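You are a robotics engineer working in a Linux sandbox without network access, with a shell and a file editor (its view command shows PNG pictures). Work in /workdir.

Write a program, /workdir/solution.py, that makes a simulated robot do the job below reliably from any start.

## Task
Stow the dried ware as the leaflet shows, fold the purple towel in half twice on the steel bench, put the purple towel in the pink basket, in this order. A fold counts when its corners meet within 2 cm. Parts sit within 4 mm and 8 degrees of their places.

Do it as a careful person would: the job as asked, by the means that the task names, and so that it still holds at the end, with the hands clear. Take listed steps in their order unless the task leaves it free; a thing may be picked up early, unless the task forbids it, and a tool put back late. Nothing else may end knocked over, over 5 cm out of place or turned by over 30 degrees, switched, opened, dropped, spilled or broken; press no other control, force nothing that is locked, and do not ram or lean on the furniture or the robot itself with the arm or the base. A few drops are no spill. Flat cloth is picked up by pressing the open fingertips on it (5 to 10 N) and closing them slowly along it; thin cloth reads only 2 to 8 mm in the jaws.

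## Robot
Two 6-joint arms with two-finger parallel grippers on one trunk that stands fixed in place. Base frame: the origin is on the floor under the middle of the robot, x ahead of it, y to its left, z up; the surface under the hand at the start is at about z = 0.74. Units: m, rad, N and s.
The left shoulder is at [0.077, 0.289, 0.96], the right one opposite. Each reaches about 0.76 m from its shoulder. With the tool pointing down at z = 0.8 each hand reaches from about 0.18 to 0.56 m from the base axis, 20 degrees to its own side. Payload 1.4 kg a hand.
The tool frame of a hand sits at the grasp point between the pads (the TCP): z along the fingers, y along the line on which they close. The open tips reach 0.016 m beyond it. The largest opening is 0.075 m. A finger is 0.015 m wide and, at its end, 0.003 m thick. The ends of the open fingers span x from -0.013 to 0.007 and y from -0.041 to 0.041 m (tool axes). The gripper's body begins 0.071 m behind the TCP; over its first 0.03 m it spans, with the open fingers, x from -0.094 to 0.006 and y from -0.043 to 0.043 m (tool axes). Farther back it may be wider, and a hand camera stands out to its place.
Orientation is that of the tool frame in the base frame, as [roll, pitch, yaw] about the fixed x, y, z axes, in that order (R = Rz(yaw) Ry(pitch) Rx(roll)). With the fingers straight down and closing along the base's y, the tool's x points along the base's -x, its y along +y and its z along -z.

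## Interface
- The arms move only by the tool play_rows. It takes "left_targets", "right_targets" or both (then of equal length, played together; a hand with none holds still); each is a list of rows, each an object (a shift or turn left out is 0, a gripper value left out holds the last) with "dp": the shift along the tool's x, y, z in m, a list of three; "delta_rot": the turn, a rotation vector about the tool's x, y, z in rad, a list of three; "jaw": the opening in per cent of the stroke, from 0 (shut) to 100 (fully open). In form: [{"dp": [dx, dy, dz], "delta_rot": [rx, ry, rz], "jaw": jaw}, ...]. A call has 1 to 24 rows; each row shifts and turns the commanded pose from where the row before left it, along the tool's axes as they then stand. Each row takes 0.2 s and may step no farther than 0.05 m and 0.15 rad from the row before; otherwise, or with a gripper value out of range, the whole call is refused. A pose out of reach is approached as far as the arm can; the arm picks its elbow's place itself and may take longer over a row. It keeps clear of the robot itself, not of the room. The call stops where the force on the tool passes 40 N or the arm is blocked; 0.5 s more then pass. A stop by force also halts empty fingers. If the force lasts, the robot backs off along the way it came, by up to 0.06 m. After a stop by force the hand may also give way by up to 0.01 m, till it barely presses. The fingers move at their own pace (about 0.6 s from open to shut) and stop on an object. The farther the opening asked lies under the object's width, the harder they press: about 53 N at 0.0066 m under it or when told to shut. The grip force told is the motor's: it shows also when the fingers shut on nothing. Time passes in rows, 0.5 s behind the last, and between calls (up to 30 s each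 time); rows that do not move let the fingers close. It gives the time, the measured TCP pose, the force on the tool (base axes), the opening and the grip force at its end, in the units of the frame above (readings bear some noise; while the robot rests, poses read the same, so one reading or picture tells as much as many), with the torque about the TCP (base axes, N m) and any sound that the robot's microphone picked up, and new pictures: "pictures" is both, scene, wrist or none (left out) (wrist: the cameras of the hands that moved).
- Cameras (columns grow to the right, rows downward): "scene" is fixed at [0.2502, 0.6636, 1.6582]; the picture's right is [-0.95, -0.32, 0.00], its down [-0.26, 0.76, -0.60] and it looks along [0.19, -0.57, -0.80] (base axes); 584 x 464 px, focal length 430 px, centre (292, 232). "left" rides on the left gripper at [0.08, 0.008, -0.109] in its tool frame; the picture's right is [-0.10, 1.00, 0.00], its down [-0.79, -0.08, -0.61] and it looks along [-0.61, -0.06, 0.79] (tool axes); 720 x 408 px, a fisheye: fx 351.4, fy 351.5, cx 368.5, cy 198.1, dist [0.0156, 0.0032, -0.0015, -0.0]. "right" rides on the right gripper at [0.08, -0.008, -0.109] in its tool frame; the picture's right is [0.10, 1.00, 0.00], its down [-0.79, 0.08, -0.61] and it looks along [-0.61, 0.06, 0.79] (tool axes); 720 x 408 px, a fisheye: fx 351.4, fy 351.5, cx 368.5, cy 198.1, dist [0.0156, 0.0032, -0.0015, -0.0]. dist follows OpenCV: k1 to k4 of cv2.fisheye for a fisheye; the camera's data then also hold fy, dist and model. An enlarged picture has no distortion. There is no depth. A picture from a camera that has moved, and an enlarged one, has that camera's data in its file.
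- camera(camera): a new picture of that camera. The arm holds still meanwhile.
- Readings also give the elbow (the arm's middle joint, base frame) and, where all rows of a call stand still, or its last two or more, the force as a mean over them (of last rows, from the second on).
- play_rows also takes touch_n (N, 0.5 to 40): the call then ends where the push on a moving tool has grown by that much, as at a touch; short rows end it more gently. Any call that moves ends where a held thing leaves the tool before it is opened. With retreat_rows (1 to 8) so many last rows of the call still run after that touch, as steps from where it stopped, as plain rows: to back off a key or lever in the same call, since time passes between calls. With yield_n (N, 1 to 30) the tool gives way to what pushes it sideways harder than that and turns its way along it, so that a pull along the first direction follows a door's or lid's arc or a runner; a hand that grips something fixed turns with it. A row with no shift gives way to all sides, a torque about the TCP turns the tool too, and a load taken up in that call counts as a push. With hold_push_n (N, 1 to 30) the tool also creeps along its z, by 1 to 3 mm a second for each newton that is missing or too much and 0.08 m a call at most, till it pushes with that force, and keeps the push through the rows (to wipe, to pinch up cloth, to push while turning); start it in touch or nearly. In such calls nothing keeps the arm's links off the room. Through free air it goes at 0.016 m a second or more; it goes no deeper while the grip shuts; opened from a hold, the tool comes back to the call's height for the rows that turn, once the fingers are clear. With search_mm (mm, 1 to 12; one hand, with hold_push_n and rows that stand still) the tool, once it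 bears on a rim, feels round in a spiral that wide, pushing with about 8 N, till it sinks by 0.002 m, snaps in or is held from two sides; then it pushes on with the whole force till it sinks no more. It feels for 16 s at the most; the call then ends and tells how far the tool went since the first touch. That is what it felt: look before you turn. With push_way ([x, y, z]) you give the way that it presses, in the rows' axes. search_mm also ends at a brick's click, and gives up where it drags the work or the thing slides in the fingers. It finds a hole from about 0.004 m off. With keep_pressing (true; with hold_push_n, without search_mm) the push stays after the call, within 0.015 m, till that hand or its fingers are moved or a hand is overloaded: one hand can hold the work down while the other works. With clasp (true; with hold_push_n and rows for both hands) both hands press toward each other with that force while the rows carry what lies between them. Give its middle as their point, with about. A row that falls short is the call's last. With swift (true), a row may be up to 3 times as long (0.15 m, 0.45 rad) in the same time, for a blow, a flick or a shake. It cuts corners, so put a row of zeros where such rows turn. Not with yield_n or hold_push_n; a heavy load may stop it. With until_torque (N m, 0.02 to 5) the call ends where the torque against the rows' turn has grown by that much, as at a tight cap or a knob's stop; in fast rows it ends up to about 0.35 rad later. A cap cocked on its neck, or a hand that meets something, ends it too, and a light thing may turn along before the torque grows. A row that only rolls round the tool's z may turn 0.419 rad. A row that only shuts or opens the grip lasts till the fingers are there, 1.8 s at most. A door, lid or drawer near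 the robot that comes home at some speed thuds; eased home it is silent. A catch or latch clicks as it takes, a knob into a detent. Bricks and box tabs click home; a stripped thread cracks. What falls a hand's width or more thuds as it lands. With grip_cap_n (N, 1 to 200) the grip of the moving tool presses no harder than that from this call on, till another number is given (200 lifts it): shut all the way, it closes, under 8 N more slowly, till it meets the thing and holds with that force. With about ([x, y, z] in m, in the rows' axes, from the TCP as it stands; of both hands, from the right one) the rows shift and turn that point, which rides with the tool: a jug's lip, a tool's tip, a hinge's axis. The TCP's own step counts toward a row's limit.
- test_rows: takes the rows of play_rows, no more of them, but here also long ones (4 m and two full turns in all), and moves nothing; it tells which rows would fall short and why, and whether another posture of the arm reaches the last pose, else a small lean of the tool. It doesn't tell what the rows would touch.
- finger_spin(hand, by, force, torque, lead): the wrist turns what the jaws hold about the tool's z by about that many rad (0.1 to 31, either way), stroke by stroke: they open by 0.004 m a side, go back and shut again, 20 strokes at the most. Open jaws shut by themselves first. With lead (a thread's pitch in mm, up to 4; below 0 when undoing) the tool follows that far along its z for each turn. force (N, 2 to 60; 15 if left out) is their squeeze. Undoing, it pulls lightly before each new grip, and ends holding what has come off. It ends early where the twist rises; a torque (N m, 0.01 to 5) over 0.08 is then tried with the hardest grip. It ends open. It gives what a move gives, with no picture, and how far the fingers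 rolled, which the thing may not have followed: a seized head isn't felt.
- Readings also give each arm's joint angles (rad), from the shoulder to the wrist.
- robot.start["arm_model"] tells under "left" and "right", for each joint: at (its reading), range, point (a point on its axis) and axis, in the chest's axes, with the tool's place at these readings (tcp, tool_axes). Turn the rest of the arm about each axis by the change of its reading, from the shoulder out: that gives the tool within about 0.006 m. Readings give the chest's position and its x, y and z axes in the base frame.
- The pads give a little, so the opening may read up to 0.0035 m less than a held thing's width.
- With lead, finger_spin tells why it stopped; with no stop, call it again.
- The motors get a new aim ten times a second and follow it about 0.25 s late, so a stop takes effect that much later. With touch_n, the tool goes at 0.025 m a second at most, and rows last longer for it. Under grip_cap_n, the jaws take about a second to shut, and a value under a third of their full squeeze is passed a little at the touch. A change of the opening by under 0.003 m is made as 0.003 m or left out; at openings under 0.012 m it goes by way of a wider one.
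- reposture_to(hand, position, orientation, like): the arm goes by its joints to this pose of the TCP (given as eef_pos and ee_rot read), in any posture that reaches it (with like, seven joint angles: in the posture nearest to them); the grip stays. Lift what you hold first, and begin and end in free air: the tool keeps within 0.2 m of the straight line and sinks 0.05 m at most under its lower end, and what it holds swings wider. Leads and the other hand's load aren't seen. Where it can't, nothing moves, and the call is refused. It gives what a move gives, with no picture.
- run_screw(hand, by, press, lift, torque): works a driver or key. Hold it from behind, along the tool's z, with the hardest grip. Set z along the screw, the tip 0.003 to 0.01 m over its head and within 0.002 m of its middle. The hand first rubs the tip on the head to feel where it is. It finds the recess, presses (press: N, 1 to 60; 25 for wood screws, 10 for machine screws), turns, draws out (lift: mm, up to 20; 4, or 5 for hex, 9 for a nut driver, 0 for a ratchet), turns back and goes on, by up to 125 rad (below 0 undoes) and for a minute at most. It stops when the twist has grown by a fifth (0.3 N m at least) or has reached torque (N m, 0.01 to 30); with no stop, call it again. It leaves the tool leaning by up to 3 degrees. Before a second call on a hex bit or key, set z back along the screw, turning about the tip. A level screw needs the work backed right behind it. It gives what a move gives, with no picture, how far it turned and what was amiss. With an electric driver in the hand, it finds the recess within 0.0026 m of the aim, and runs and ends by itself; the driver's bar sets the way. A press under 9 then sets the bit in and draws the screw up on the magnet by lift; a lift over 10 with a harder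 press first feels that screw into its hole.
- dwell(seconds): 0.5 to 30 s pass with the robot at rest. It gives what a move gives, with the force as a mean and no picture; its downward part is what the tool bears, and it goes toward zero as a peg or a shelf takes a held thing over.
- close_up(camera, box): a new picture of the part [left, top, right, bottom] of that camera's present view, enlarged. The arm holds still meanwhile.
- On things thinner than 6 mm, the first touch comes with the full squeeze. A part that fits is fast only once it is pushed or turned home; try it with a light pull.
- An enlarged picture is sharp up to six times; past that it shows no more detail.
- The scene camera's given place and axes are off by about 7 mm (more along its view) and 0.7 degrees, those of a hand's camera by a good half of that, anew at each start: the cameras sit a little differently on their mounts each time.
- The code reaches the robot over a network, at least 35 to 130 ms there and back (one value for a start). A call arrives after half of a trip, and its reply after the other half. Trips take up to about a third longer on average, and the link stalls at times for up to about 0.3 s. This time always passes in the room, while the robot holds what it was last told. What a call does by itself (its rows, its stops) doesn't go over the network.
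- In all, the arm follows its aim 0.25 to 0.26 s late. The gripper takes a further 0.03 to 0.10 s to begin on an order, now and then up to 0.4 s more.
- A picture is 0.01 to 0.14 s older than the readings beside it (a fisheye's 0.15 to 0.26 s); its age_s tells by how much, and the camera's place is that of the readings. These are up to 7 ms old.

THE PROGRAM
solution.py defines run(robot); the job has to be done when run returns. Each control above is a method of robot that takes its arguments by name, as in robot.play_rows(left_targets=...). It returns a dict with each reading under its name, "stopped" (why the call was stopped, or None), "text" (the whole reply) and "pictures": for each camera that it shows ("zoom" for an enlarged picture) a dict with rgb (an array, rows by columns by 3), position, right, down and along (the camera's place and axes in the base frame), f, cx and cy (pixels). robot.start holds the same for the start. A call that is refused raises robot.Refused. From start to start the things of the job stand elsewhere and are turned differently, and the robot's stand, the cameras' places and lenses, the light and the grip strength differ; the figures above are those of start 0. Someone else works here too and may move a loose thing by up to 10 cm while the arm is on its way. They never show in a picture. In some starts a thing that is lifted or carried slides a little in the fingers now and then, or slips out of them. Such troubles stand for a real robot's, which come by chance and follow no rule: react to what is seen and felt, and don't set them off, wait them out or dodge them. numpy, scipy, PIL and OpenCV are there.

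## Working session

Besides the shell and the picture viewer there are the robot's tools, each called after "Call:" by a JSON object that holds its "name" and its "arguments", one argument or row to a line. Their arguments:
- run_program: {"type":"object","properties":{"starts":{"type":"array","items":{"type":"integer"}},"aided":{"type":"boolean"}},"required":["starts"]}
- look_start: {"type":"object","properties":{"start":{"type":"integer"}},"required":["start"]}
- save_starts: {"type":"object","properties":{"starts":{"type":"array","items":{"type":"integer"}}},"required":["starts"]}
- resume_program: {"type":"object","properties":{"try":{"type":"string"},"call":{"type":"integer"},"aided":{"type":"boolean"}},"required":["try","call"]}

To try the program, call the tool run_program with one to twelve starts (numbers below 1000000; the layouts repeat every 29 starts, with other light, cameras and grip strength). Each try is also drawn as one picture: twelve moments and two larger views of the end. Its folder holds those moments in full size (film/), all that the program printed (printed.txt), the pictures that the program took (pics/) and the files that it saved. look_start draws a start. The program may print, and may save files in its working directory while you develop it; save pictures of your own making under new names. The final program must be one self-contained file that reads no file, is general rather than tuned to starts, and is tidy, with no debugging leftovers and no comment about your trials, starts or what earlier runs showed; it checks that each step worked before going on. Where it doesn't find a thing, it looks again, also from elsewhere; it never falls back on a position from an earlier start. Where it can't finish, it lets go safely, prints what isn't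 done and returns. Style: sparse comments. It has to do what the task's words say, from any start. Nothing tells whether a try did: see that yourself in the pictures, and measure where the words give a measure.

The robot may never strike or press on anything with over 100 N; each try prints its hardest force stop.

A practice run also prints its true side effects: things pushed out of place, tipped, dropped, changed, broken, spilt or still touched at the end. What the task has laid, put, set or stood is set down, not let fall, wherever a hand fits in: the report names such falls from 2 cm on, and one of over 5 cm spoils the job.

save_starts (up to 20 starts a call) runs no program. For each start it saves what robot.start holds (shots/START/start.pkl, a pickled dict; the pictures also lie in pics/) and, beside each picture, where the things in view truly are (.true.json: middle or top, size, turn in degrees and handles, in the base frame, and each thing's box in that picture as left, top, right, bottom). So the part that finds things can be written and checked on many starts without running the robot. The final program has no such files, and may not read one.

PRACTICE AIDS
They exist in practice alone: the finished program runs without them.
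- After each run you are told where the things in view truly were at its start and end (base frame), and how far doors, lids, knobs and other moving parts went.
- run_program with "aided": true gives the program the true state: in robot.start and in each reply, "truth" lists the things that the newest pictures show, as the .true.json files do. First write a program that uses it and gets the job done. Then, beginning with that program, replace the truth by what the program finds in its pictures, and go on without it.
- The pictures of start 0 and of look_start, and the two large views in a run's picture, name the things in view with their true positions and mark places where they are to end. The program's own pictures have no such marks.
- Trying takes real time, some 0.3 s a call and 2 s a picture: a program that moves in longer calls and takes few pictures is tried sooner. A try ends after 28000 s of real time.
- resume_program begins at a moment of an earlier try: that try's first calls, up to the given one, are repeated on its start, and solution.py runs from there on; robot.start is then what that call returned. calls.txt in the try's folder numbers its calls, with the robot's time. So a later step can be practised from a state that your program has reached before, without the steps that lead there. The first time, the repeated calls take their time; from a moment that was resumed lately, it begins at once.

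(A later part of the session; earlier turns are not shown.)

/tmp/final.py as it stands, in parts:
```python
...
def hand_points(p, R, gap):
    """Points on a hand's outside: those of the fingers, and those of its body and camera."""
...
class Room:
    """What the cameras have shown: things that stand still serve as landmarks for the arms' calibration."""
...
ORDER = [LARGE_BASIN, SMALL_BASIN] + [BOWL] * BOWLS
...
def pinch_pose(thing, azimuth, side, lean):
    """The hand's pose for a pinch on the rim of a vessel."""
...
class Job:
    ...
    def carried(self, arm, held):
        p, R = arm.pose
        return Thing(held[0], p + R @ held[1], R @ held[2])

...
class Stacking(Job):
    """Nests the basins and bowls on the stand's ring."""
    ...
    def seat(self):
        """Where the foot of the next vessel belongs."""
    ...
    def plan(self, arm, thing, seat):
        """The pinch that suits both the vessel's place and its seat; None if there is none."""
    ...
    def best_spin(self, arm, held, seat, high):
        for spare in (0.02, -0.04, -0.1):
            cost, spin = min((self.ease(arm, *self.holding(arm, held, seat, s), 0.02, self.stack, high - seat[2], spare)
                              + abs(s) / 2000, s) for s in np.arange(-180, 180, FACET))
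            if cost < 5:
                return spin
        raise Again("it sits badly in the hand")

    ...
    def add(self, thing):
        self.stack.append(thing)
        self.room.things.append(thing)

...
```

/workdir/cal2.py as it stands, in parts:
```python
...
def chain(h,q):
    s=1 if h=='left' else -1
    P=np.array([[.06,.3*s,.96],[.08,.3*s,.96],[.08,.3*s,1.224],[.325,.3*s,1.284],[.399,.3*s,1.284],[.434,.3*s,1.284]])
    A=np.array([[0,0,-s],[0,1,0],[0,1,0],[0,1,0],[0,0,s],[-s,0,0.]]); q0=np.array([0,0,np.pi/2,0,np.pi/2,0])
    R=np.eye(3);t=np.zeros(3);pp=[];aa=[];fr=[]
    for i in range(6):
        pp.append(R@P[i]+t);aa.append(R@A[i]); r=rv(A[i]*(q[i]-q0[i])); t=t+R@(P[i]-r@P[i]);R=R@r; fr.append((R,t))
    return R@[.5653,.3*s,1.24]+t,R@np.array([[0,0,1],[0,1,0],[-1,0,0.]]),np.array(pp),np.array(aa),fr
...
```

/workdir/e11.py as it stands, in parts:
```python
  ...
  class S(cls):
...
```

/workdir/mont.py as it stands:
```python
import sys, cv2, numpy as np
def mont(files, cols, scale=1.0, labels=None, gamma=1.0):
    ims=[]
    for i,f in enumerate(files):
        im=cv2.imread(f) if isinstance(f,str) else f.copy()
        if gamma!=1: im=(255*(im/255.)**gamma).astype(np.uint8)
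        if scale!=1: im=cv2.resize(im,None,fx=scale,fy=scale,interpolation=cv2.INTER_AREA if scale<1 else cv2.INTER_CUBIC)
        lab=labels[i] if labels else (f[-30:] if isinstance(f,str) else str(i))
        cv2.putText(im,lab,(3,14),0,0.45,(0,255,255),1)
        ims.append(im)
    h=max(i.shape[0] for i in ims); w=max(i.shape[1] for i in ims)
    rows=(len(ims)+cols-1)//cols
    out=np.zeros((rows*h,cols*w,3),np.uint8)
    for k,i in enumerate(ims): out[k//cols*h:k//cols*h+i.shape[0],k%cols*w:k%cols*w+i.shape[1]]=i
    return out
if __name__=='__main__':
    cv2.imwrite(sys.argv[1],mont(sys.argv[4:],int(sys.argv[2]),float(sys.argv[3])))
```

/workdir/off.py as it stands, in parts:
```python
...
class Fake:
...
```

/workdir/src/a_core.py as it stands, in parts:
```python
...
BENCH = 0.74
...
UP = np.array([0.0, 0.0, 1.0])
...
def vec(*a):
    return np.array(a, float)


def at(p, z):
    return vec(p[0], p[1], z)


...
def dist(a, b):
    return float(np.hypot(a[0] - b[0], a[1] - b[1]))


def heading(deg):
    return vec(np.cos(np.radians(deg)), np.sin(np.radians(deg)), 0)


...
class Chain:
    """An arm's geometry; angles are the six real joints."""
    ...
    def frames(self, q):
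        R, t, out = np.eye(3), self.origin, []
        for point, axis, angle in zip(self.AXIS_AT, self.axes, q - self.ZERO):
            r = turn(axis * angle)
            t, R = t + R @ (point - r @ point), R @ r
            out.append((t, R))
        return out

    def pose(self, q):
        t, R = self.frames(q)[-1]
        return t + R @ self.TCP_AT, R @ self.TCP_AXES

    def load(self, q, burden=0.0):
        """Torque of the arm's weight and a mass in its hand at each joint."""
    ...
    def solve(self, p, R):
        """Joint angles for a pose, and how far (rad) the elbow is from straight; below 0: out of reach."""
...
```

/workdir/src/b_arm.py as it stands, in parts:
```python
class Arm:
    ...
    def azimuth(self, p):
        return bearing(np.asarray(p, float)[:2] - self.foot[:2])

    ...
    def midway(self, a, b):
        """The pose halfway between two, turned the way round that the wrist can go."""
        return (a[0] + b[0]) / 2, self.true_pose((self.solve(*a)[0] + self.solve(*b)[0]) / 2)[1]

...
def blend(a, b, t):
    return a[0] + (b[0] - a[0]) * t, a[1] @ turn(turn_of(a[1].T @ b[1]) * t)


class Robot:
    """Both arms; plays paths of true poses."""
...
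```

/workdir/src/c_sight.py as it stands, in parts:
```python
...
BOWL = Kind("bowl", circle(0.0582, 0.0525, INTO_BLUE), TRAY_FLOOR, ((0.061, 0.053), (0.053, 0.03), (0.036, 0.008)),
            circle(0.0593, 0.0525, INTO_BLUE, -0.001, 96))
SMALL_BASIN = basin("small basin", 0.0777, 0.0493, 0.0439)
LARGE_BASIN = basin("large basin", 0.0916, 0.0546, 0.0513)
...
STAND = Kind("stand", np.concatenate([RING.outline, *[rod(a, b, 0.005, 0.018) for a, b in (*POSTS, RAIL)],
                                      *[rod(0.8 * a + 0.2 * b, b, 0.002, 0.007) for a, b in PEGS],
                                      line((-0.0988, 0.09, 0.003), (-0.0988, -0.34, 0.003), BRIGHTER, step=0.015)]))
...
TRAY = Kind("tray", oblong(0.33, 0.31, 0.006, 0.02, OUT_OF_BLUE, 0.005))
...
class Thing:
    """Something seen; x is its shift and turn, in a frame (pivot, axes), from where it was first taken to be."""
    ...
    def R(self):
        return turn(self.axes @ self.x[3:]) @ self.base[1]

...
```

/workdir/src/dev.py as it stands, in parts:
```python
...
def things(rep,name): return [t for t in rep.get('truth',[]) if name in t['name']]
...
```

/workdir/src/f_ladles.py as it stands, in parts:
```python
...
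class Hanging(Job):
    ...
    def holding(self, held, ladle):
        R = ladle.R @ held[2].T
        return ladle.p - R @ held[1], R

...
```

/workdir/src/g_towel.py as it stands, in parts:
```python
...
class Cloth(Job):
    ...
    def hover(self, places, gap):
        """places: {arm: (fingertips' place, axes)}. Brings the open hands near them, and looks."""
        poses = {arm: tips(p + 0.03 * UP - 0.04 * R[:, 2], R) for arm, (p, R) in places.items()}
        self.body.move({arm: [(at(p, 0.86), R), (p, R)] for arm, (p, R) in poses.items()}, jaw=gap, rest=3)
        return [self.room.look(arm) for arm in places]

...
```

```bash
cd /workdir && sed -n 88,112p runs/083_start132/log.txt | cut -c1-200; echo; sed -n 76,135p runs/083_start141/log.txt | cut -c1-200; cat off.py | head -60
```

```text
   open  [ 2.3 -1.5 37.9] [ 4.1 -2.5 -0.3] B(0 -2 26|0,0) B(0 -2 35|0,0)
   back  away [ 0.61 -0.79] [ 0.4 -0.4 -1. ] B(0 -2 26|0,0) B(0 -2 35|0,0)
   measure b 0.70 [-0.  -2.3] z 33.5 tilt 0.4 B(0 -2 16|0,0) B(0 -2 26|0,0) B(0 -2 35|0,0) btts
plan bowl left (0, 1, -36) 401.3
   moved 0.5 tilt 0.4
   moved 2.5 tilt 0.7
   miss [-0.4  0.7  0.6]
   in hand yawerr -2.6 [0.72] [ 2.3 -0.4  1.3] [ 2.3 -1.8  1.1] tilt 3.1 0.004
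   in hand yawerr -1.6 [0.78] [-0.7  0.6 -1. ] [-0.   0.7  0.5] tilt 1.3 0.004
   in hand yawerr -1.5 [0.74] [-0.2  0.1 -0.1] [0.1 0.1 0.2] tilt 0.1 0.004
   near  [ 0.4 -2.2 47.1] [ 1.6 -1.1 -1. ] B(-1 -2 35|0,0) B(-1 -3 49|1,-2)
   open  [ 3.9 -5.2 52. ] [ 5.8 -3.2 -0.2] B(-2 0 35|0,0) B(0 -1 48|2,-2)
   back  away [ 0.5  -0.87] [-1.7  0.7 -0.4] B(-2 -1 35|0,-0) B(-2 -1 45|0,-0)
   measure b 0.73 [-1.7  0.9] z 43.9 tilt 0.3 B(-2 0 26|0,0) B(-2 -1 35|0,-0) B(-2 -1 45|0,-0) ts
plan bowl left (310, -1, -36) 437.4
   moved 1.6 tilt 0.2
   AGAIN out of reach
plan bowl left (310, -1, -36) 448.2
   moved 1.9 tilt 0.3
   AGAIN out of reach
plan bowl left (310, -1, -36) 456.5
   moved 1.8 tilt 0.2
   AGAIN out of reach
plan bowl left (310, -1, -36) 464.8
   moved 1.3 tilt 0.2

   back  away [ 0.59 -0.81] [ 6.4 -2.5 -1.4] B(-3 -1 26|0,2) B(-3 0 38|1,-5)
   measure b 0.75 [-2.   0.4] z 36.3 tilt 0.7 B(-3 -1 17|0,3) B(-3 -1 26|0,2) B(-3 0 38|1,-5) ts
plan bowl left (280, -1, -36) 340.9
   moved 0.8 tilt 0.2
   AGAIN out of reach
plan bowl left (280, -1, -36) 351.4
   moved 93.0 tilt 1.2
plan bowl left (250, -1, -36) 354.0
   moved 2.5 tilt 0.4
   moved 0.6 tilt 0.2
   miss [-2.5  0.1  0.1]
   in hand yawerr -1.4 [0.77] [ 0.2 -0.5  0. ] [-2.6 -0.8 -0.3] tilt 1.9 0.004
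   in hand yawerr -1.5 [0.8] [ 0.  -0.2 -0.1] [-0.1  0.1 -0.1] tilt 2.7 0.004
   in hand yawerr -2.5 [0.78] [-0.9 -0.4  0.3] [-0.8  0.4 -0.8] tilt 0.2 0.004
   near  [ 0.9 -0.6 50.1] [-2.9  1.5  0. ] B(-1 -1 38|1,-5) B(1 -1 52|0,-4)
   open  [ 5.7 -1.5 52.4] [ 4.5 -2.2  0. ] B(-1 -1 38|1,-5) B(1 -1 52|1,-2)
   back  away [ 0.99 -0.14] [ 4.  -2.  -0.7] B(-1 -1 38|0,-5) B(-2 -1 48|3,-6)
   measure b 0.77 [-1.1 -1.9] z 47.3 tilt 2.8 B(-1 -1 26|0,4) B(-1 -1 38|0,-5) B(-2 -1 48|3,-6) ts
plan bowl left (300, -1, -36) 386.8
   moved 1.8 tilt 0.3
   moved 0.2 tilt 0.3
   miss [-0.4  0.5  0.6]
   in hand yawerr 4.1 [0.77] [ 2.1  0.9 -0.7] [-2.4 -2.7  1. ] tilt 3.3 0.004
   STOP play_rows stopped in row 5 (left hand): the held thing left the tool; the commanded pose is now the measured one
   AGAIN stopped in row 5 (left hand): the held thing left the tool; the commanded pose is now the measured one
   found [0.3285 0.3105 0.7411] 0.5580141117481748
plan bowl right (120, -1, 0) 413.4
   moved 0.4 tilt 0.2
   moved 1.5 tilt 0.2
   miss [-0.7  1.3  0.3]
   in hand yawerr -3.0 [0.79] [-1.6  1.1  0.2] [-1.7  1.1  1.3] tilt 1.7 0.0024
   STOP play_rows stopped in row 5 (right hand): the force on the tool changed by as much as was asked; the commanded pose now lies on the row's line, as far along as the tool got
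   AGAIN the right hand cannot reach [ 0.365 -0.348  0.904]
   found [ 0.2929 -0.6125  0.7439] 0.2543066090588775
plan bowl left (280, -1, -36) 445.6
   moved 0.1 tilt 0.3
   moved 0.0 tilt 0.3
   miss [-0.3 -0.1  0.7]
   in hand yawerr -3.2 [0.76] [ 2.3 -0.8 -1.1] [-2.6 -1.1 -0.4] tilt 2.4 0.0026
   in hand yawerr -3.2 [0.8] [0.3 0.3 0.4] [ 0.3 -0.2  0.3] tilt 1.9 0.0026
   in hand yawerr -3.0 [0.78] [ 0.  -0.1 -0.2] [ 0.1  0.  -0. ] tilt 0.1 0.0026
   near  [ 0.1 -1.9 60.7] [ 0.2 -0.2 -0.7] B(-2 0 47|3,-6) B(1 1 63|0,-3)
   open  [ 5.  -3.7 61.9] [ 4.3 -2.7 -0.8] B(-2 -1 47|1,-4) B(1 0 61|2,-3)
   back  away [ 1.   -0.03] [ 3.7 -1.4  0. ] B(-1 -1 46|0,-4) B(-1 -1 56|0,-5)
   measure b 0.76 [-1.4  0.1] z 56.1 tilt 0.7 B(-1 -1 38|0,-5) B(-1 -1 46|0,-4) B(-1 -1 56|0,-5) ts
plan bowl right (120, -1, 0) 480.9
   moved 0.3 tilt 0.5
   moved 0.3 tilt 0.4
   miss [0.4 0.9 0.3]
   in hand yawerr -5.3 [0.78] [ 0.2  0.1 -0.6] [-1.5  0.2 -0.1] tilt 0.5 0.0028
   STOP play_rows stopped in row 5 (right hand): the force on the tool changed by as much as was asked; the commanded pose now lies on the row's line, as far along as the tool got
   AGAIN the right hand cannot reach [ 0.351 -0.372  0.905]
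   found [ 0.2894 -0.6075  0.7441] 0.5744337564846798
plan bowl right (120, -1, 0) 506.8
   moved 0.8 tilt 0.2
   moved 0.9 tilt 0.1
   miss [0.1 0.2 0.1]
   in hand yawerr -4.8 [0.77] [ 0.6 -0.5 -0.8] [-1.2  0.2  0.3] tilt 0.1 0.0028
   STOP play_rows stopped in row 4 (right hand): the force on the tool changed by as much as was asked; the commanded pose now lies on the row's line, as far along as the tool got
   AGAIN the right hand cannot reach [ 0.36  -0.343  0.91 ]
import glob
for f in sorted(glob.glob('/workdir/src/[a-h]_*.py')): exec(compile(open(f).read(),f,'exec'))
import pickle,sys,json,os,time,io
exec(open('/workdir/src/dev.py').read().replace("open('log.txt','w')","sys.stdout if os.environ.get('LOG') else io.StringIO()"))
from mont import mont
np.set_printoptions(precision=4,suppress=True,linewidth=200)
class Fake:
    def __init__(s,n): s.start=pickle.load(open(f'/workdir/shots/{n}/start.pkl','rb')) if isinstance(n,int) else n
def truth(n):
    T={}
    for f in glob.glob(f'/workdir/shots/{n%29}/**/*.true.json',recursive=True):
        t=json.load(open(f))
        for o in (t if isinstance(t,list) else t['things']): T[(o['name'],tuple(o.get('centre',o.get('top'))))]=o
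    return list(T.values())
def stand_xy(n): return vec(*[t for t in truth(n) if 'stand' in t['name']][0]['centre'][:2],0)
def true_things(n):
    S=stand_xy(n); o=[]
    for k,ps in ((BOWL,[(-245,391),(-356,492),(-356,290),(-134,492),(-134,290),(-355,-487)]),(LARGE_BASIN,[(-173,-451)]),(SMALL_BASIN,[(-330,-314)]),(TRAY,[(-245,391),(-245,-389)])):
        for p in ps: o.append(Thing(k,S+at(vec(*p)/1000,k.foot),spread=vec(4e-4,4e-4,2e-4,1e-5,1e-5,1e-5)))
    return o
def rect(cam,o,e1,e2,w,h,res,grid=0.02,gamma=0.7):
    "image of the plane o+e1*s+e2*t; s right, t down"
    s,t=np.meshgrid((np.arange(int(w/res))+.5)*res,(np.arange(int(h/res))+.5)*res)
    P=vec(*o)+s[...,None]*vec(*e1)+t[...,None]*vec(*e2); u=cam.project(P)
    im=sample(cam.rgb,u)[...,::-1]*cam.sees(u)[...,None]; im=np.ascontiguousarray((255*(im/255.)**gamma).astype(np.uint8))
    if grid:
        for a in np.arange(0,w,grid):
            for c in np.arange(0,h,grid): cv2.circle(im,(int(a/res),int(c/res)),1,(0,255,255) if abs(a/grid%5)>.01 or abs(c/grid%5)>.01 else (0,0,255),-1)
    return im
def draw(cam,P,col=(0,255,0),im=None,r=1,gamma=0.7,k=1):
    if im is None:
        im=np.ascontiguousarray((255*(cam.rgb[...,::-1]/255.)**gamma).astype(np.uint8))
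        if k!=1: im=cv2.resize(im,None,fx=k,fy=k,interpolation=cv2.INTER_CUBIC)
    U=np.atleast_2d(P); U=cam.project(U) if U.shape[-1]==3 else U
    for u in U.reshape(-1,2)*k:
        if np.all(np.abs(u)<5000): cv2.circle(im,(int((u[0]-.5)*16),int((u[1]-.5)*16)),int(r*16),col,-1,cv2.LINE_AA,4)
    return im
def show(v,things=None,k=1,r=.8):
    im=draw(v,np.zeros((0,2)),k=k)
    for t in (v.marks if things is None else things):
        draw(v,v.edges(t,t.outline)[0],(0,0,255),im,r,k=k)
        if t in v.marks: draw(v,v.marks[t][1],(0,255,0),im,r,k=k)
    return im
def old_views(start):
    "views of run 005, with the old calibration"
    out,st=pickle.load(open(f'/workdir/runs/005_start{start}/cal.pkl','rb')); b=Robot(Fake(st)); C=pickle.load(open('/workdir/cals.pkl','rb')); V=[]
    for a in b.arms: c=C[(start,a.side)]; a.x=np.r_[c[:9],0,0,c[9:]]
    for h,rep in out:
        a=getattr(b,h); cam=Camera(rep['pictures'][h]); R=cam.R@a.mount[1].T; q=a.chain.solve(cam.p-R@a.mount[0],R)[0]
        a.reply=dict(st); a.reply[h+'_joint angles']=np.insert(q,2,0); V.append(View(rep['pictures'][h],a))
    return b,V
class Replay:
    "serves the recorded replies in order"
    def __init__(s,run): s.start,s.calls=pickle.load(open(f'/workdir/runs/{run}/tape.pkl','rb')); s.i=0; s.Refused=RuntimeError; s.run=run
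    def full(s,i):
        r=s.calls[i][2]; P={}
        for c,p in r.get('pictures',{}).items():
            f=sorted(glob.glob(f'/workdir/runs/{s.run}/pics/*_{c}.png'))
            if p['rgb'] is None:
                n=sum(c in x[2].get('pictures',{}) for x in s.calls[i:]); p=dict(p,rgb=cv2.imread(f[-n])[...,::-1].copy())
```

```bash
cd /workdir && cat > t50.py <<'E'
import pickle,sys,numpy as np
np.set_printoptions(precision=3,suppress=True,linewidth=200)
st,calls=pickle.load(open(sys.argv[1]+'/tape.pkl','rb'))
a,b=float(sys.argv[2]),float(sys.argv[3]); side=sys.argv[4]
print(np.array(st['arm_model'][side]['range']).T)
for i,(n,k,r) in enumerate(calls):
    if a<=r.get('time_s',0)<=b:
        rows=k.get(side+'_targets')
        print(i,n,r['time_s'],rows and len(rows),np.array(r[side+'_eef_pos']),np.array(r[side+'_joint angles']),r['stopped'], [l for l in r['text'].split('\n') if 'reach' in l])
E
python3 t50.py runs/083_start132 425 457 left
```

```text
[[-2.583 -1.536  0.     0.035 -1.536  0.035 -2.059]
 [ 3.019  2.059  0.     3.054  1.536  3.107  2.059]]
247 play_rows 425.0 14 [0.572 0.006 0.887] [0.534 0.96  0.    0.853 0.803 1.834 0.998] None []
249 play_rows 426.8 2 [0.57  0.005 0.881] [0.543 0.942 0.    0.915 0.756 1.857 1.019] None []
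250 play_rows 428.3 5 [0.57  0.004 0.846] [0.545 0.962 0.    1.023 0.623 1.857 1.019] None []
251 play_rows 429.3 2 [0.572 0.004 0.84 ] [0.543 0.974 0.    1.028 0.602 1.857 1.019] None []
252 play_rows 430.3 2 [0.573 0.004 0.84 ] [0.541 0.97  0.    1.037 0.59  1.857 1.016] None []
254 play_rows 431.5 2 [0.571 0.003 0.836] [0.545 0.969 0.    1.054 0.571 1.857 1.016] None []
255 play_rows 432.6 2 [0.574 0.003 0.836] [0.543 0.977 0.    1.038 0.574 1.855 1.019] None []
256 play_rows 433.5 2 [0.572 0.002 0.834] [0.546 0.976 0.    1.051 0.567 1.859 1.019] None []
257 play_rows 434.5 2 [0.575 0.    0.836] [0.545 0.967 0.    1.065 0.541 1.854 1.028] None []
258 play_rows 435.9 4 [0.562 0.002 0.851] [0.557 0.895 0.    1.14  0.543 1.862 1.038] None []
259 play_rows 437.4 5 [0.559 0.003 0.889] [0.557 0.848 0.    1.07  0.658 1.862 1.037] None []
261 play_rows 443.0 15 [0.262 0.243 0.848] [0.611 0.208 0.    2.253 0.965 2.238 1.274] None []
263 play_rows 444.7 5 [0.265 0.249 0.817] [0.571 0.278 0.    2.311 0.805 2.222 1.223] None ["left hand out of reach, approached as far as the arm can: row 2 (row 2: the arm would meet the robot's body; short by 0.003 m and 0.0 rad)"]
264 play_rows 445.5 1 [0.264 0.249 0.816] [0.567 0.283 0.    2.309 0.806 2.215 1.222] None []
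265 play_rows 446.9 4 [0.259 0.231 0.847] [0.665 0.244 0.    2.224 1.004 2.234 1.347] None []
266 play_rows 448.2 4 [0.259 0.229 0.886] [0.67  0.161 0.    2.14  1.173 2.234 1.353] None []
267 play_rows 451.0 5 [0.264 0.249 0.849] [0.607 0.201 0.    2.264 0.96  2.267 1.278] None []
269 play_rows 452.7 5 [0.266 0.254 0.821] [0.571 0.265 0.    2.318 0.812 2.251 1.22 ] None ["left hand out of reach, approached as far as the arm can: row 2 (row 2: the arm would meet the robot's body; short by 0.007 m and 0.0 rad)"]
270 play_rows 453.7 1 [0.266 0.254 0.82 ] [0.571 0.272 0.    2.313 0.817 2.25  1.22 ] None []
271 play_rows 455.1 4 [0.259 0.236 0.85 ] [0.672 0.239 0.    2.231 1.014 2.267 1.354] None []
272 play_rows 456.5 4 [0.26  0.234 0.889] [0.675 0.157 0.    2.149 1.18  2.267 1.36 ] None []
```

```bash
cd /workdir && python3 t50.py runs/083_start141 413 440 right; grep -h "would meet" -r runs/0[4-8]*/log.txt | wc -l; cat > t51.py <<'E'
import pickle,glob,re,numpy as np
np.set_printoptions(precision=3,suppress=True,linewidth=200)
out=[]
for f in sorted(glob.glob('runs/*/tape.pkl')):
    try: st,calls=pickle.load(open(f,'rb'))
    except Exception as e: continue
    for i,(n,k,r) in enumerate(calls):
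        for l in r.get('text','').split('\n'):
            if 'out of reach' in l:
                side=l.split()[0]
                if side in('left','right'): out.append((f.split('/')[1],side,np.array(r[side+'_eef_pos']),np.array(r[side+'_ee_rot']),np.array(r[side+'_joint angles']),l[50:]))
pickle.dump(out,open('oor.pkl','wb'))
seen=set()
for o in out:
    key=(o[0],o[1],tuple(o[2].round(2)))
    if key not in seen: print(o[0],o[1],o[2],re.sub(r'row \d+:? ?','',o[5])[:90])
    seen.add(key)
E
python3 t51.py | tail -50
```

```text
[[-2.583 -1.536  0.     0.035 -1.536  0.035 -2.059]
 [ 3.019  2.059  0.     3.054  1.536  3.107  2.059]]
256 play_rows 413.4 None [ 0.256 -0.334  0.969] [-0.122 -0.124  0.     1.986  1.267  1.599 -0.124] None []
257 play_rows 417.7 14 [ 0.253 -0.47   0.917] [-0.838 -0.136  0.     2.204  0.822  1.564  0.7  ] None []
258 play_rows 420.9 13 [ 0.251 -0.561  0.864] [-1.061 -0.021  0.     2.414  0.333  1.597  1.541] None []
260 play_rows 423.1 5 [ 0.252 -0.567  0.824] [-1.068  0.117  0.     2.471  0.141  1.599  1.548] None []
262 play_rows 424.3 2 [ 0.25  -0.569  0.824] [-1.07   0.113  0.     2.471  0.141  1.604  1.548] None []
263 play_rows 425.7 4 [ 0.253 -0.574  0.805] [-1.072  0.201  0.     2.471  0.058  1.604  1.546] None []
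264 play_rows 426.6 2 [ 0.253 -0.574  0.805] [-1.072  0.204  0.     2.47   0.058  1.604  1.546] None []
265 play_rows 427.6 2 [ 0.253 -0.576  0.805] [-1.077  0.204  0.     2.466  0.056  1.6    1.546] None []
266 play_rows 428.8 2 [ 0.252 -0.576  0.805] [-1.079  0.204  0.     2.471  0.051  1.599  1.546] None []
267 play_rows 429.7 1 [ 0.253 -0.576  0.805] [-1.077  0.204  0.     2.471  0.049  1.599  1.548] None []
268 play_rows 431.3 5 [ 0.252 -0.573  0.818] [-1.075  0.155  0.     2.449  0.138  1.6    1.548] None []
270 play_rows 433.1 7 [ 0.251 -0.571  0.806] [-1.077  0.194  0.     2.47   0.08   1.599  1.548] stopped in row 5 (right hand): the force on the tool changed by as much as was asked; the commanded pose now lies on the row's line, as far along as the tool got []
271 play_rows 434.1 1 [ 0.251 -0.572  0.806] [-1.079  0.197  0.     2.466  0.082  1.599  1.546] None []
272 play_rows 435.5 4 [ 0.244 -0.56   0.843] [-1.077  0.024  0.     2.463  0.257  1.6    1.548] None []
273 play_rows 436.8 4 [ 0.245 -0.558  0.884] [-1.073 -0.082  0.     2.368  0.457  1.602  1.552] None []
2
015_start9 right [ 0.629 -0.006  0.791] arm can: (the arm can't take that pose from this posture; short by 0.0 m and 0.052 rad)
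015_start9 right [ 0.621 -0.009  0.786] arm can: (the arm can't take that pose from this posture; short by 0.0 m and 0.07 rad)
018_start4 left [ 0.233 -0.121  0.808] rm can: (the arm would meet the robot's body; short by 0.008 m and 0.0 rad)
018_start6 right [ 0.232 -0.145  0.836] arm can: (the arm would meet the other arm; short by 0.013 m and 0.087 rad)
018_start9 right [ 0.355 -0.217  0.84 ] arm can: (the arm would meet the other arm; short by 0.017 m and 0.052 rad)
020_start0 right [ 0.236 -0.16   0.781] arm can: (the arm would meet the robot's body; short by 0.009 m and 0.017 rad)
020_start1 right [ 0.273 -0.105  0.768] arm can: (the arm can't take that pose from this posture; short by 0.0 m and 0.087 rad)
020_start4 left [ 0.232 -0.111  0.784] rm can: (the arm would meet the robot's body; short by 0.006 m and 0.0 rad)
020_start6 right [ 0.23  -0.108  0.761] arm can: (the arm would meet the robot's body; short by 0.0 m and 0.0 rad)
042_start9 left [ 0.382 -0.067  0.775] rm can: (the arm can't take that pose from this posture; short by 0.0 m and 0.07 rad)
058_start4 left [0.315 0.026 0.82 ] rm can: (the arm would meet the robot's body; short by 0.015 m and 0.0 rad)
067_start96 left [0.282 0.157 0.851] rm can: (the arm would meet the robot's body; short by 0.01 m and 0.0 rad)
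067_start98 left [0.236 0.162 0.859] rm can: (the arm would meet the robot's body; short by 0.005 m and 0.0 rad)
067_start98 left [0.235 0.163 0.862] rm can: (the arm would meet the robot's body; short by 0.007 m and 0.0 rad)
067_start98 left [0.232 0.16  0.869] rm can: (the arm would meet the robot's body; short by 0.016 m and 0.0 rad)
083_start130 right [ 0.404 -0.437  0.897] arm can: (joint 4 at its end (1 is at the shoulder); short by 0.005 m and 0.0 rad)
083_start130 right [ 0.402 -0.439  0.905] arm can: (joint 4 at its end (1 is at the shoulder); short by 0.024 m and 0.0 rad)
083_start132 left [0.265 0.249 0.817] rm can: (the arm would meet the robot's body; short by 0.003 m and 0.0 rad)
083_start132 left [0.266 0.254 0.821] rm can: (the arm would meet the robot's body; short by 0.007 m and 0.0 rad)
083_start132 left [0.266 0.256 0.821] rm can: (the arm would meet the robot's body; short by 0.008 m and 0.0 rad)
083_start141 left [0.283 0.1   0.826] rm can: (the arm would meet the robot's body; short by 0.01 m and 0.0 rad)
```

```bash
cd /workdir && cat > t52.py <<'E'
from off import *
O=pickle.load(open('oor.pkl','rb')); st=Fake(0).start; b=Robot(Fake(0))
for o in O:
    if "robot's body" in o[5]:
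        a=getattr(b,o[1]); R=Rotation.from_euler('xyz',o[3]).as_matrix(); f,body=hand_points(o[2],R,.03)
        q=np.delete(o[4],2); F=a.chain.frames(q); J=np.array([t+Rm@p for (t,Rm),p in zip(F,Chain.AXIS_AT)])
        d=np.maximum(body[:,0]-.11,np.abs(body[:,1])-.24)
        print(o[0],o[1],o[2],'q',q.round(2),'minx pt',body[body[:,0].argmin()].round(3),'d %.3f'%d.min(),'wrist',J[3].round(3),J[4].round(3),J[5].round(3),'inner %.3f'%dist(o[2]-.2*R[:,2],a.foot))
E
python3 t52.py | uniq; head -5 runs/083_start141/log.txt | cut -c1-400
```

```text
018_start4 left [ 0.2328 -0.1207  0.808 ] q [ 1.21  0.94  1.13  1.    1.51 -0.53] minx pt [ 0.17  -0.199  0.887] d 0.060 wrist [ 0.228 -0.146  1.051] [ 0.23  -0.151  0.977] [ 0.229 -0.153  0.942] inner 0.442
020_start0 right [ 0.2361 -0.1597  0.7809] q [ 0.73 -0.05  2.85 -0.1   1.44 -0.93] minx pt [ 0.13  -0.176  1.015] d 0.020 wrist [ 0.168 -0.203  1.013] [ 0.192 -0.183  0.946] [ 0.2   -0.169  0.914] inner 0.146
020_start4 left [ 0.2319 -0.1106  0.7836] q [ 1.09  0.58  2.03 -0.07  1.21 -0.55] minx pt [ 0.173 -0.129  0.895] d 0.063 wrist [ 0.217 -0.002  1.001] [ 0.236 -0.039  0.94 ] [ 0.234 -0.061  0.913] inner 0.339
020_start6 right [ 0.2297 -0.1081  0.7608] q [0.74 0.37 2.37 0.34 1.61 0.9 ] minx pt [ 0.12  -0.118  0.888] d 0.010 wrist [ 0.257 -0.12   1.004] [ 0.261 -0.117  0.93 ] [ 0.264 -0.117  0.895] inner 0.245
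058_start4 left [0.3148 0.0258 0.8203] q [0.94 0.32 2.19 0.18 2.   0.75] minx pt [0.156 0.017 0.875] d 0.046 wrist [0.236 0.061 1.048] [0.255 0.035 0.981] [0.276 0.033 0.953] inner 0.296
067_start96 left [0.2825 0.1566 0.8511] q [-0.05  0.18  2.8  -0.45  0.52  0.46] minx pt [0.144 0.235 0.908] d 0.034 wrist [0.227 0.308 0.988] [0.269 0.31  0.927] [0.281 0.28  0.913] inner 0.159
067_start98 left [0.2357 0.1618 0.859 ] q [-0.08 -0.06  2.94 -0.28  0.52  0.37] minx pt [0.097 0.239 0.916] d -0.001 wrist [0.184 0.31  1.003] [0.222 0.314 0.939] [0.234 0.284 0.924] inner 0.114
067_start98 left [0.2346 0.1626 0.8618] q [-0.1  -0.07  2.93 -0.24  0.5   0.34] minx pt [0.097 0.242 0.918] d -0.000 wrist [0.187 0.312 1.004] [0.223 0.316 0.94 ] [0.234 0.286 0.926] inner 0.116
067_start98 left [0.2322 0.1596 0.8692] q [-0.08 -0.13  2.93 -0.2   0.51  0.37] minx pt [0.095 0.239 0.926] d -0.002 wrist [0.183 0.309 1.011] [0.222 0.312 0.948] [0.233 0.282 0.933] inner 0.113
083_start132 left [0.2647 0.2491 0.8167] q [0.57 0.28 2.31 0.8  2.22 1.22] minx pt [0.151 0.146 0.885] d 0.041 wrist [0.289 0.153 1.037] [0.273 0.163 0.965] [0.279 0.185 0.938] inner 0.246
083_start132 left [0.266  0.254  0.8206] q [0.57 0.26 2.32 0.81 2.25 1.22] minx pt [0.15  0.15  0.885] d 0.040 wrist [0.287 0.154 1.039] [0.271 0.164 0.967] [0.278 0.186 0.941] inner 0.243
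083_start132 left [0.2656 0.2559 0.8211] q [0.57 0.26 2.32 0.81 2.26 1.22] minx pt [0.15  0.152 0.885] d 0.040 wrist [0.287 0.155 1.039] [0.272 0.165 0.967] [0.278 0.188 0.941] inner 0.242
083_start132 left [0.2662 0.2544 0.8205] q [0.57 0.27 2.31 0.82 2.25 1.22] minx pt [0.151 0.15  0.885] d 0.041 wrist [0.289 0.154 1.038] [0.273 0.164 0.967] [0.279 0.186 0.941] inner 0.244
083_start132 left [0.2644 0.2542 0.8219] q [0.57 0.26 2.32 0.82 2.25 1.23] minx pt [0.149 0.15  0.886] d 0.039 wrist [0.286 0.154 1.04 ] [0.27  0.164 0.968] [0.277 0.186 0.942] inner 0.242
083_start132 left [0.2659 0.2547 0.822 ] q [0.57 0.26 2.32 0.82 2.26 1.23] minx pt [0.15  0.15  0.885] d 0.040 wrist [0.287 0.154 1.04 ] [0.271 0.164 0.968] [0.277 0.187 0.942] inner 0.242
083_start132 left [0.2652 0.254  0.8198] q [0.57 0.27 2.32 0.81 2.24 1.22] minx pt [0.15  0.15  0.886] d 0.040 wrist [0.287 0.155 1.038] [0.272 0.165 0.967] [0.278 0.187 0.94 ] inner 0.243
083_start132 left [0.2662 0.2554 0.8195] q [0.56 0.26 2.32 0.8  2.25 1.21] minx pt [0.151 0.151 0.885] d 0.041 wrist [0.288 0.157 1.038] [0.273 0.166 0.966] [0.279 0.189 0.94 ] inner 0.242
083_start132 left [0.2666 0.2547 0.8221] q [0.57 0.27 2.31 0.82 2.26 1.23] minx pt [0.15  0.15  0.885] d 0.040 wrist [0.287 0.153 1.039] [0.272 0.163 0.968] [0.278 0.186 0.942] inner 0.243
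083_start132 left [0.2651 0.255  0.8229] q [0.58 0.26 2.32 0.82 2.26 1.23] minx pt [0.148 0.151 0.886] d 0.038 wrist [0.285 0.154 1.04 ] [0.27  0.164 0.969] [0.276 0.186 0.943] inner 0.241
083_start132 left [0.2659 0.2544 0.8191] q [0.56 0.28 2.31 0.81 2.24 1.21] minx pt [0.151 0.15  0.885] d 0.041 wrist [0.29  0.154 1.037] [0.274 0.165 0.965] [0.279 0.187 0.939] inner 0.244
083_start132 left [0.2646 0.2546 0.8224] q [0.58 0.26 2.32 0.82 2.26 1.23] minx pt [0.148 0.15  0.886] d 0.038 wrist [0.286 0.153 1.04 ] [0.27  0.164 0.968] [0.276 0.186 0.942] inner 0.242
083_start132 left [0.2651 0.2546 0.8194] q [0.56 0.27 2.32 0.81 2.24 1.22] minx pt [0.15  0.15  0.885] d 0.040 wrist [0.289 0.155 1.038] [0.273 0.165 0.966] [0.279 0.188 0.94 ] inner 0.243
083_start132 left [0.2668 0.255  0.8206] q [0.57 0.27 2.31 0.82 2.26 1.22] minx pt [0.151 0.15  0.885] d 0.041 wrist [0.289 0.154 1.038] [0.273 0.164 0.966] [0.279 0.187 0.94 ] inner 0.244
083_start132 left [0.2651 0.2548 0.8215] q [0.57 0.26 2.32 0.82 2.25 1.22] minx pt [0.149 0.151 0.886] d 0.039 wrist [0.286 0.155 1.04 ] [0.271 0.165 0.968] [0.277 0.187 0.942] inner 0.242
083_start141 left [0.2827 0.1    0.8259] q [1.   0.47 1.98 0.84 2.27 1.08] minx pt [0.13 0.07 0.89] d 0.020 wrist [0.246 0.013 1.047] [0.24  0.022 0.974] [0.257 0.037 0.947] inner 0.315
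left off [ 0.18 -0.41 -0.7  -3.73  0.35  0.04] foot [-15.4   1.4   1.5] [ 0.07 -0.69] mount [-4.7  0.2 10.5] [-0.32 -0.05  0.21] sag [0.07 0.12 0.43]
right off [-0.04 -0.56  0.53  0.98 -1.42 -0.09] foot [12.7 -1.4  0.2] [-0.02 -1.03] mount [-0.2  0.2 -2.5] [ 0.03 -0.32 -0.14] sag [0.07 0.15 0.41]
l:fbbbbsbts r:fbbslts l:fbbbts r:fbslt l:fbbbbbts r:fbslt l:fbbbbts r:fbslts l:fbbbsbltts r:fbbbltts
[('bowl', 513, 161), ('bowl', 402, 262), ('bowl', 291, 160), ('bowl', 290, 362), ('bowl', 296, -616), ('small basin', 320, -443), ('bowl', 512, 363), ('large basin', 478, -579), ('tray', 401, 261), ('tray', 406, -518), ('stand', 647, -3)]
plan large basin right (80, 1, 0) 64.1
```

```bash
cd /workdir && cat > t53.py <<'E'
from off import *
class Sim:
    "perfect arms"
    Refused=RuntimeError
    def __init__(s): s.start=Fake(0).start; s.rep=dict(s.start)
def setpose(a,p,R):
    q,_=a.solve(p,R); a.aim=a.chain.pose(q); a.reply=dict(a.reply); a.reply[a.side+'_joint angles']=np.insert(q,2,0)
def mkroom(S):
    b=Robot(Sim()); room=Room(b); S=vec(*S,0)
    for k,ps in ((BOWL,[(-245,391),(-356,492),(-356,290),(-134,492),(-134,290),(-355,-487)]),(LARGE_BASIN,[(-173,-451)]),(SMALL_BASIN,[(-330,-314)]),(TRAY,[(-245,391),(-245,-389)])):
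        for p in ps: room.things.append(Thing(k,S+at(vec(*p)/1000,k.foot)))
    room.stand=Thing(STAND,S+vec(0,.1242,STAND.foot)); room.things.append(room.stand); room.left_bound=S[1]+.492+.095
    return room
if __name__=='__main__':
    room=mkroom((.645,-.131)); st=Stacking(room); b=room.body; a=b.right
    for t in room.things[:]:
        if t.kind.discs: room.things.remove(t)
    for k in ORDER[:7]: st.add(Thing(k,st.seat()))
    t=Thing(BOWL,vec(.2929,-.6125,.744)); room.things.append(t); seat=st.seat(); pinch=st.plan(a,t,seat); print(pinch)
    for pinch in (pinch,(120,-1,0)):
        p,R=pinch_pose(t,*pinch); held=(BOWL,R.T@(t.p-p),R.T@t.R); setpose(a,p+.015*UP,R); high=st.hover(); low=BENCH+.072
        first=st.holding(a,held,at(st.carried(a,held).p,low)); spin=st.best_spin(a,held,seat,high)
        last=st.holding(a,held,at(seat,high),spin); before=last[0]-0.1*heading(a.azimuth(seat))*(high>low),last[1]
        middle=a.midway(first,before); m0=middle; middle=st.holding(a,held,at(middle[0]+middle[1]@held[1],max(high,low)),R=middle[1])
        print(spin)
        for x in (first,m0,middle,before,last): print(x[0],*a.solve(*x))
        for u in np.linspace(0,1,6): print('  ',*a.solve(*blend(first,middle,u)))
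E
python3 t53.py
```

```text
(0, 1, -36)
157.5
[ 0.3531 -0.6006  0.867 ] [-0.593   0.654   1.4762  0.8988  2.2942  0.8124] 0.6370934514560785
[ 0.4242 -0.32    0.8915] [0.0852 0.2434 1.9445 0.5652 1.9219 0.1531] 0.9706498255852906
[ 0.4242 -0.3119  0.916 ] [0.2009 0.2037 1.9536 0.5759 2.1873 0.339 ] 0.9194266540322626
[ 0.4953 -0.0395  0.916 ] [ 0.5642  0.4485  1.6681  0.2879  1.4749 -0.7016] 1.2479711416023913
[0.5847 0.0054 0.916 ] [ 0.5452  0.8655  0.9757  0.5606  1.4625 -0.7161] 0.430855677824622
   [-0.593   0.654   1.4762  0.8988  2.2942  0.8124] 0.6370934514560785
   [-0.4462  0.4909  1.7027  0.7609  2.2801  0.696 ] 0.7750289403002087
   [-0.2865  0.3668  1.849   0.6776  2.2625  0.5994] 0.8442021605848011
   [-0.1195  0.2782  1.9324  0.6301  2.2424  0.5148] 0.864291439012979
   [0.0461 0.2245 1.9641 0.6007 2.2185 0.4315] 0.8882187708990954
   [0.2009 0.2037 1.9536 0.5759 2.1873 0.339 ] 0.9194266540322626
67.5
[ 0.2644 -0.5571  0.8715] [-1.0277  0.0015  2.3444  0.4     1.5878  1.585 ] 0.4744830284762247
[ 0.379  -0.3069  0.896 ] [-0.0781 -0.1064  2.3373  0.5481  1.7091  1.9261] 0.13335333845979402
[ 0.3858 -0.2968  0.9205] [ 0.0249 -0.1108  2.2318  0.7108  1.8081  2.2137] -0.15419802633536195
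[ 0.4936 -0.0567  0.9205] [0.4679 0.5166 1.4718 0.7748 1.6898 1.8868] 0.17264515320641305
[ 0.583  -0.0119  0.9205] [0.4673 1.0679 0.5068 1.1847 1.6896 1.8863] 0.06064170324044493
   [-1.0277  0.0015  2.3444  0.4     1.5878  1.585 ] 0.4744830284762247
   [-0.8465 -0.1143  2.4088  0.4563  1.625   1.6808] 0.3786860602735813
   [-0.6321 -0.1921  2.4292  0.5247  1.6733  1.8082] 0.25128705946442076
   [-0.3996 -0.2169  2.4048  0.5932  1.7258  1.9541] 0.10542298418424223
   [-0.1737 -0.1862  2.3377  0.6551  1.7729  2.096 ] -0.03655302306963337
   [ 0.0249 -0.1108  2.2318  0.7108  1.8081  2.2137] -0.15419802633536195
```

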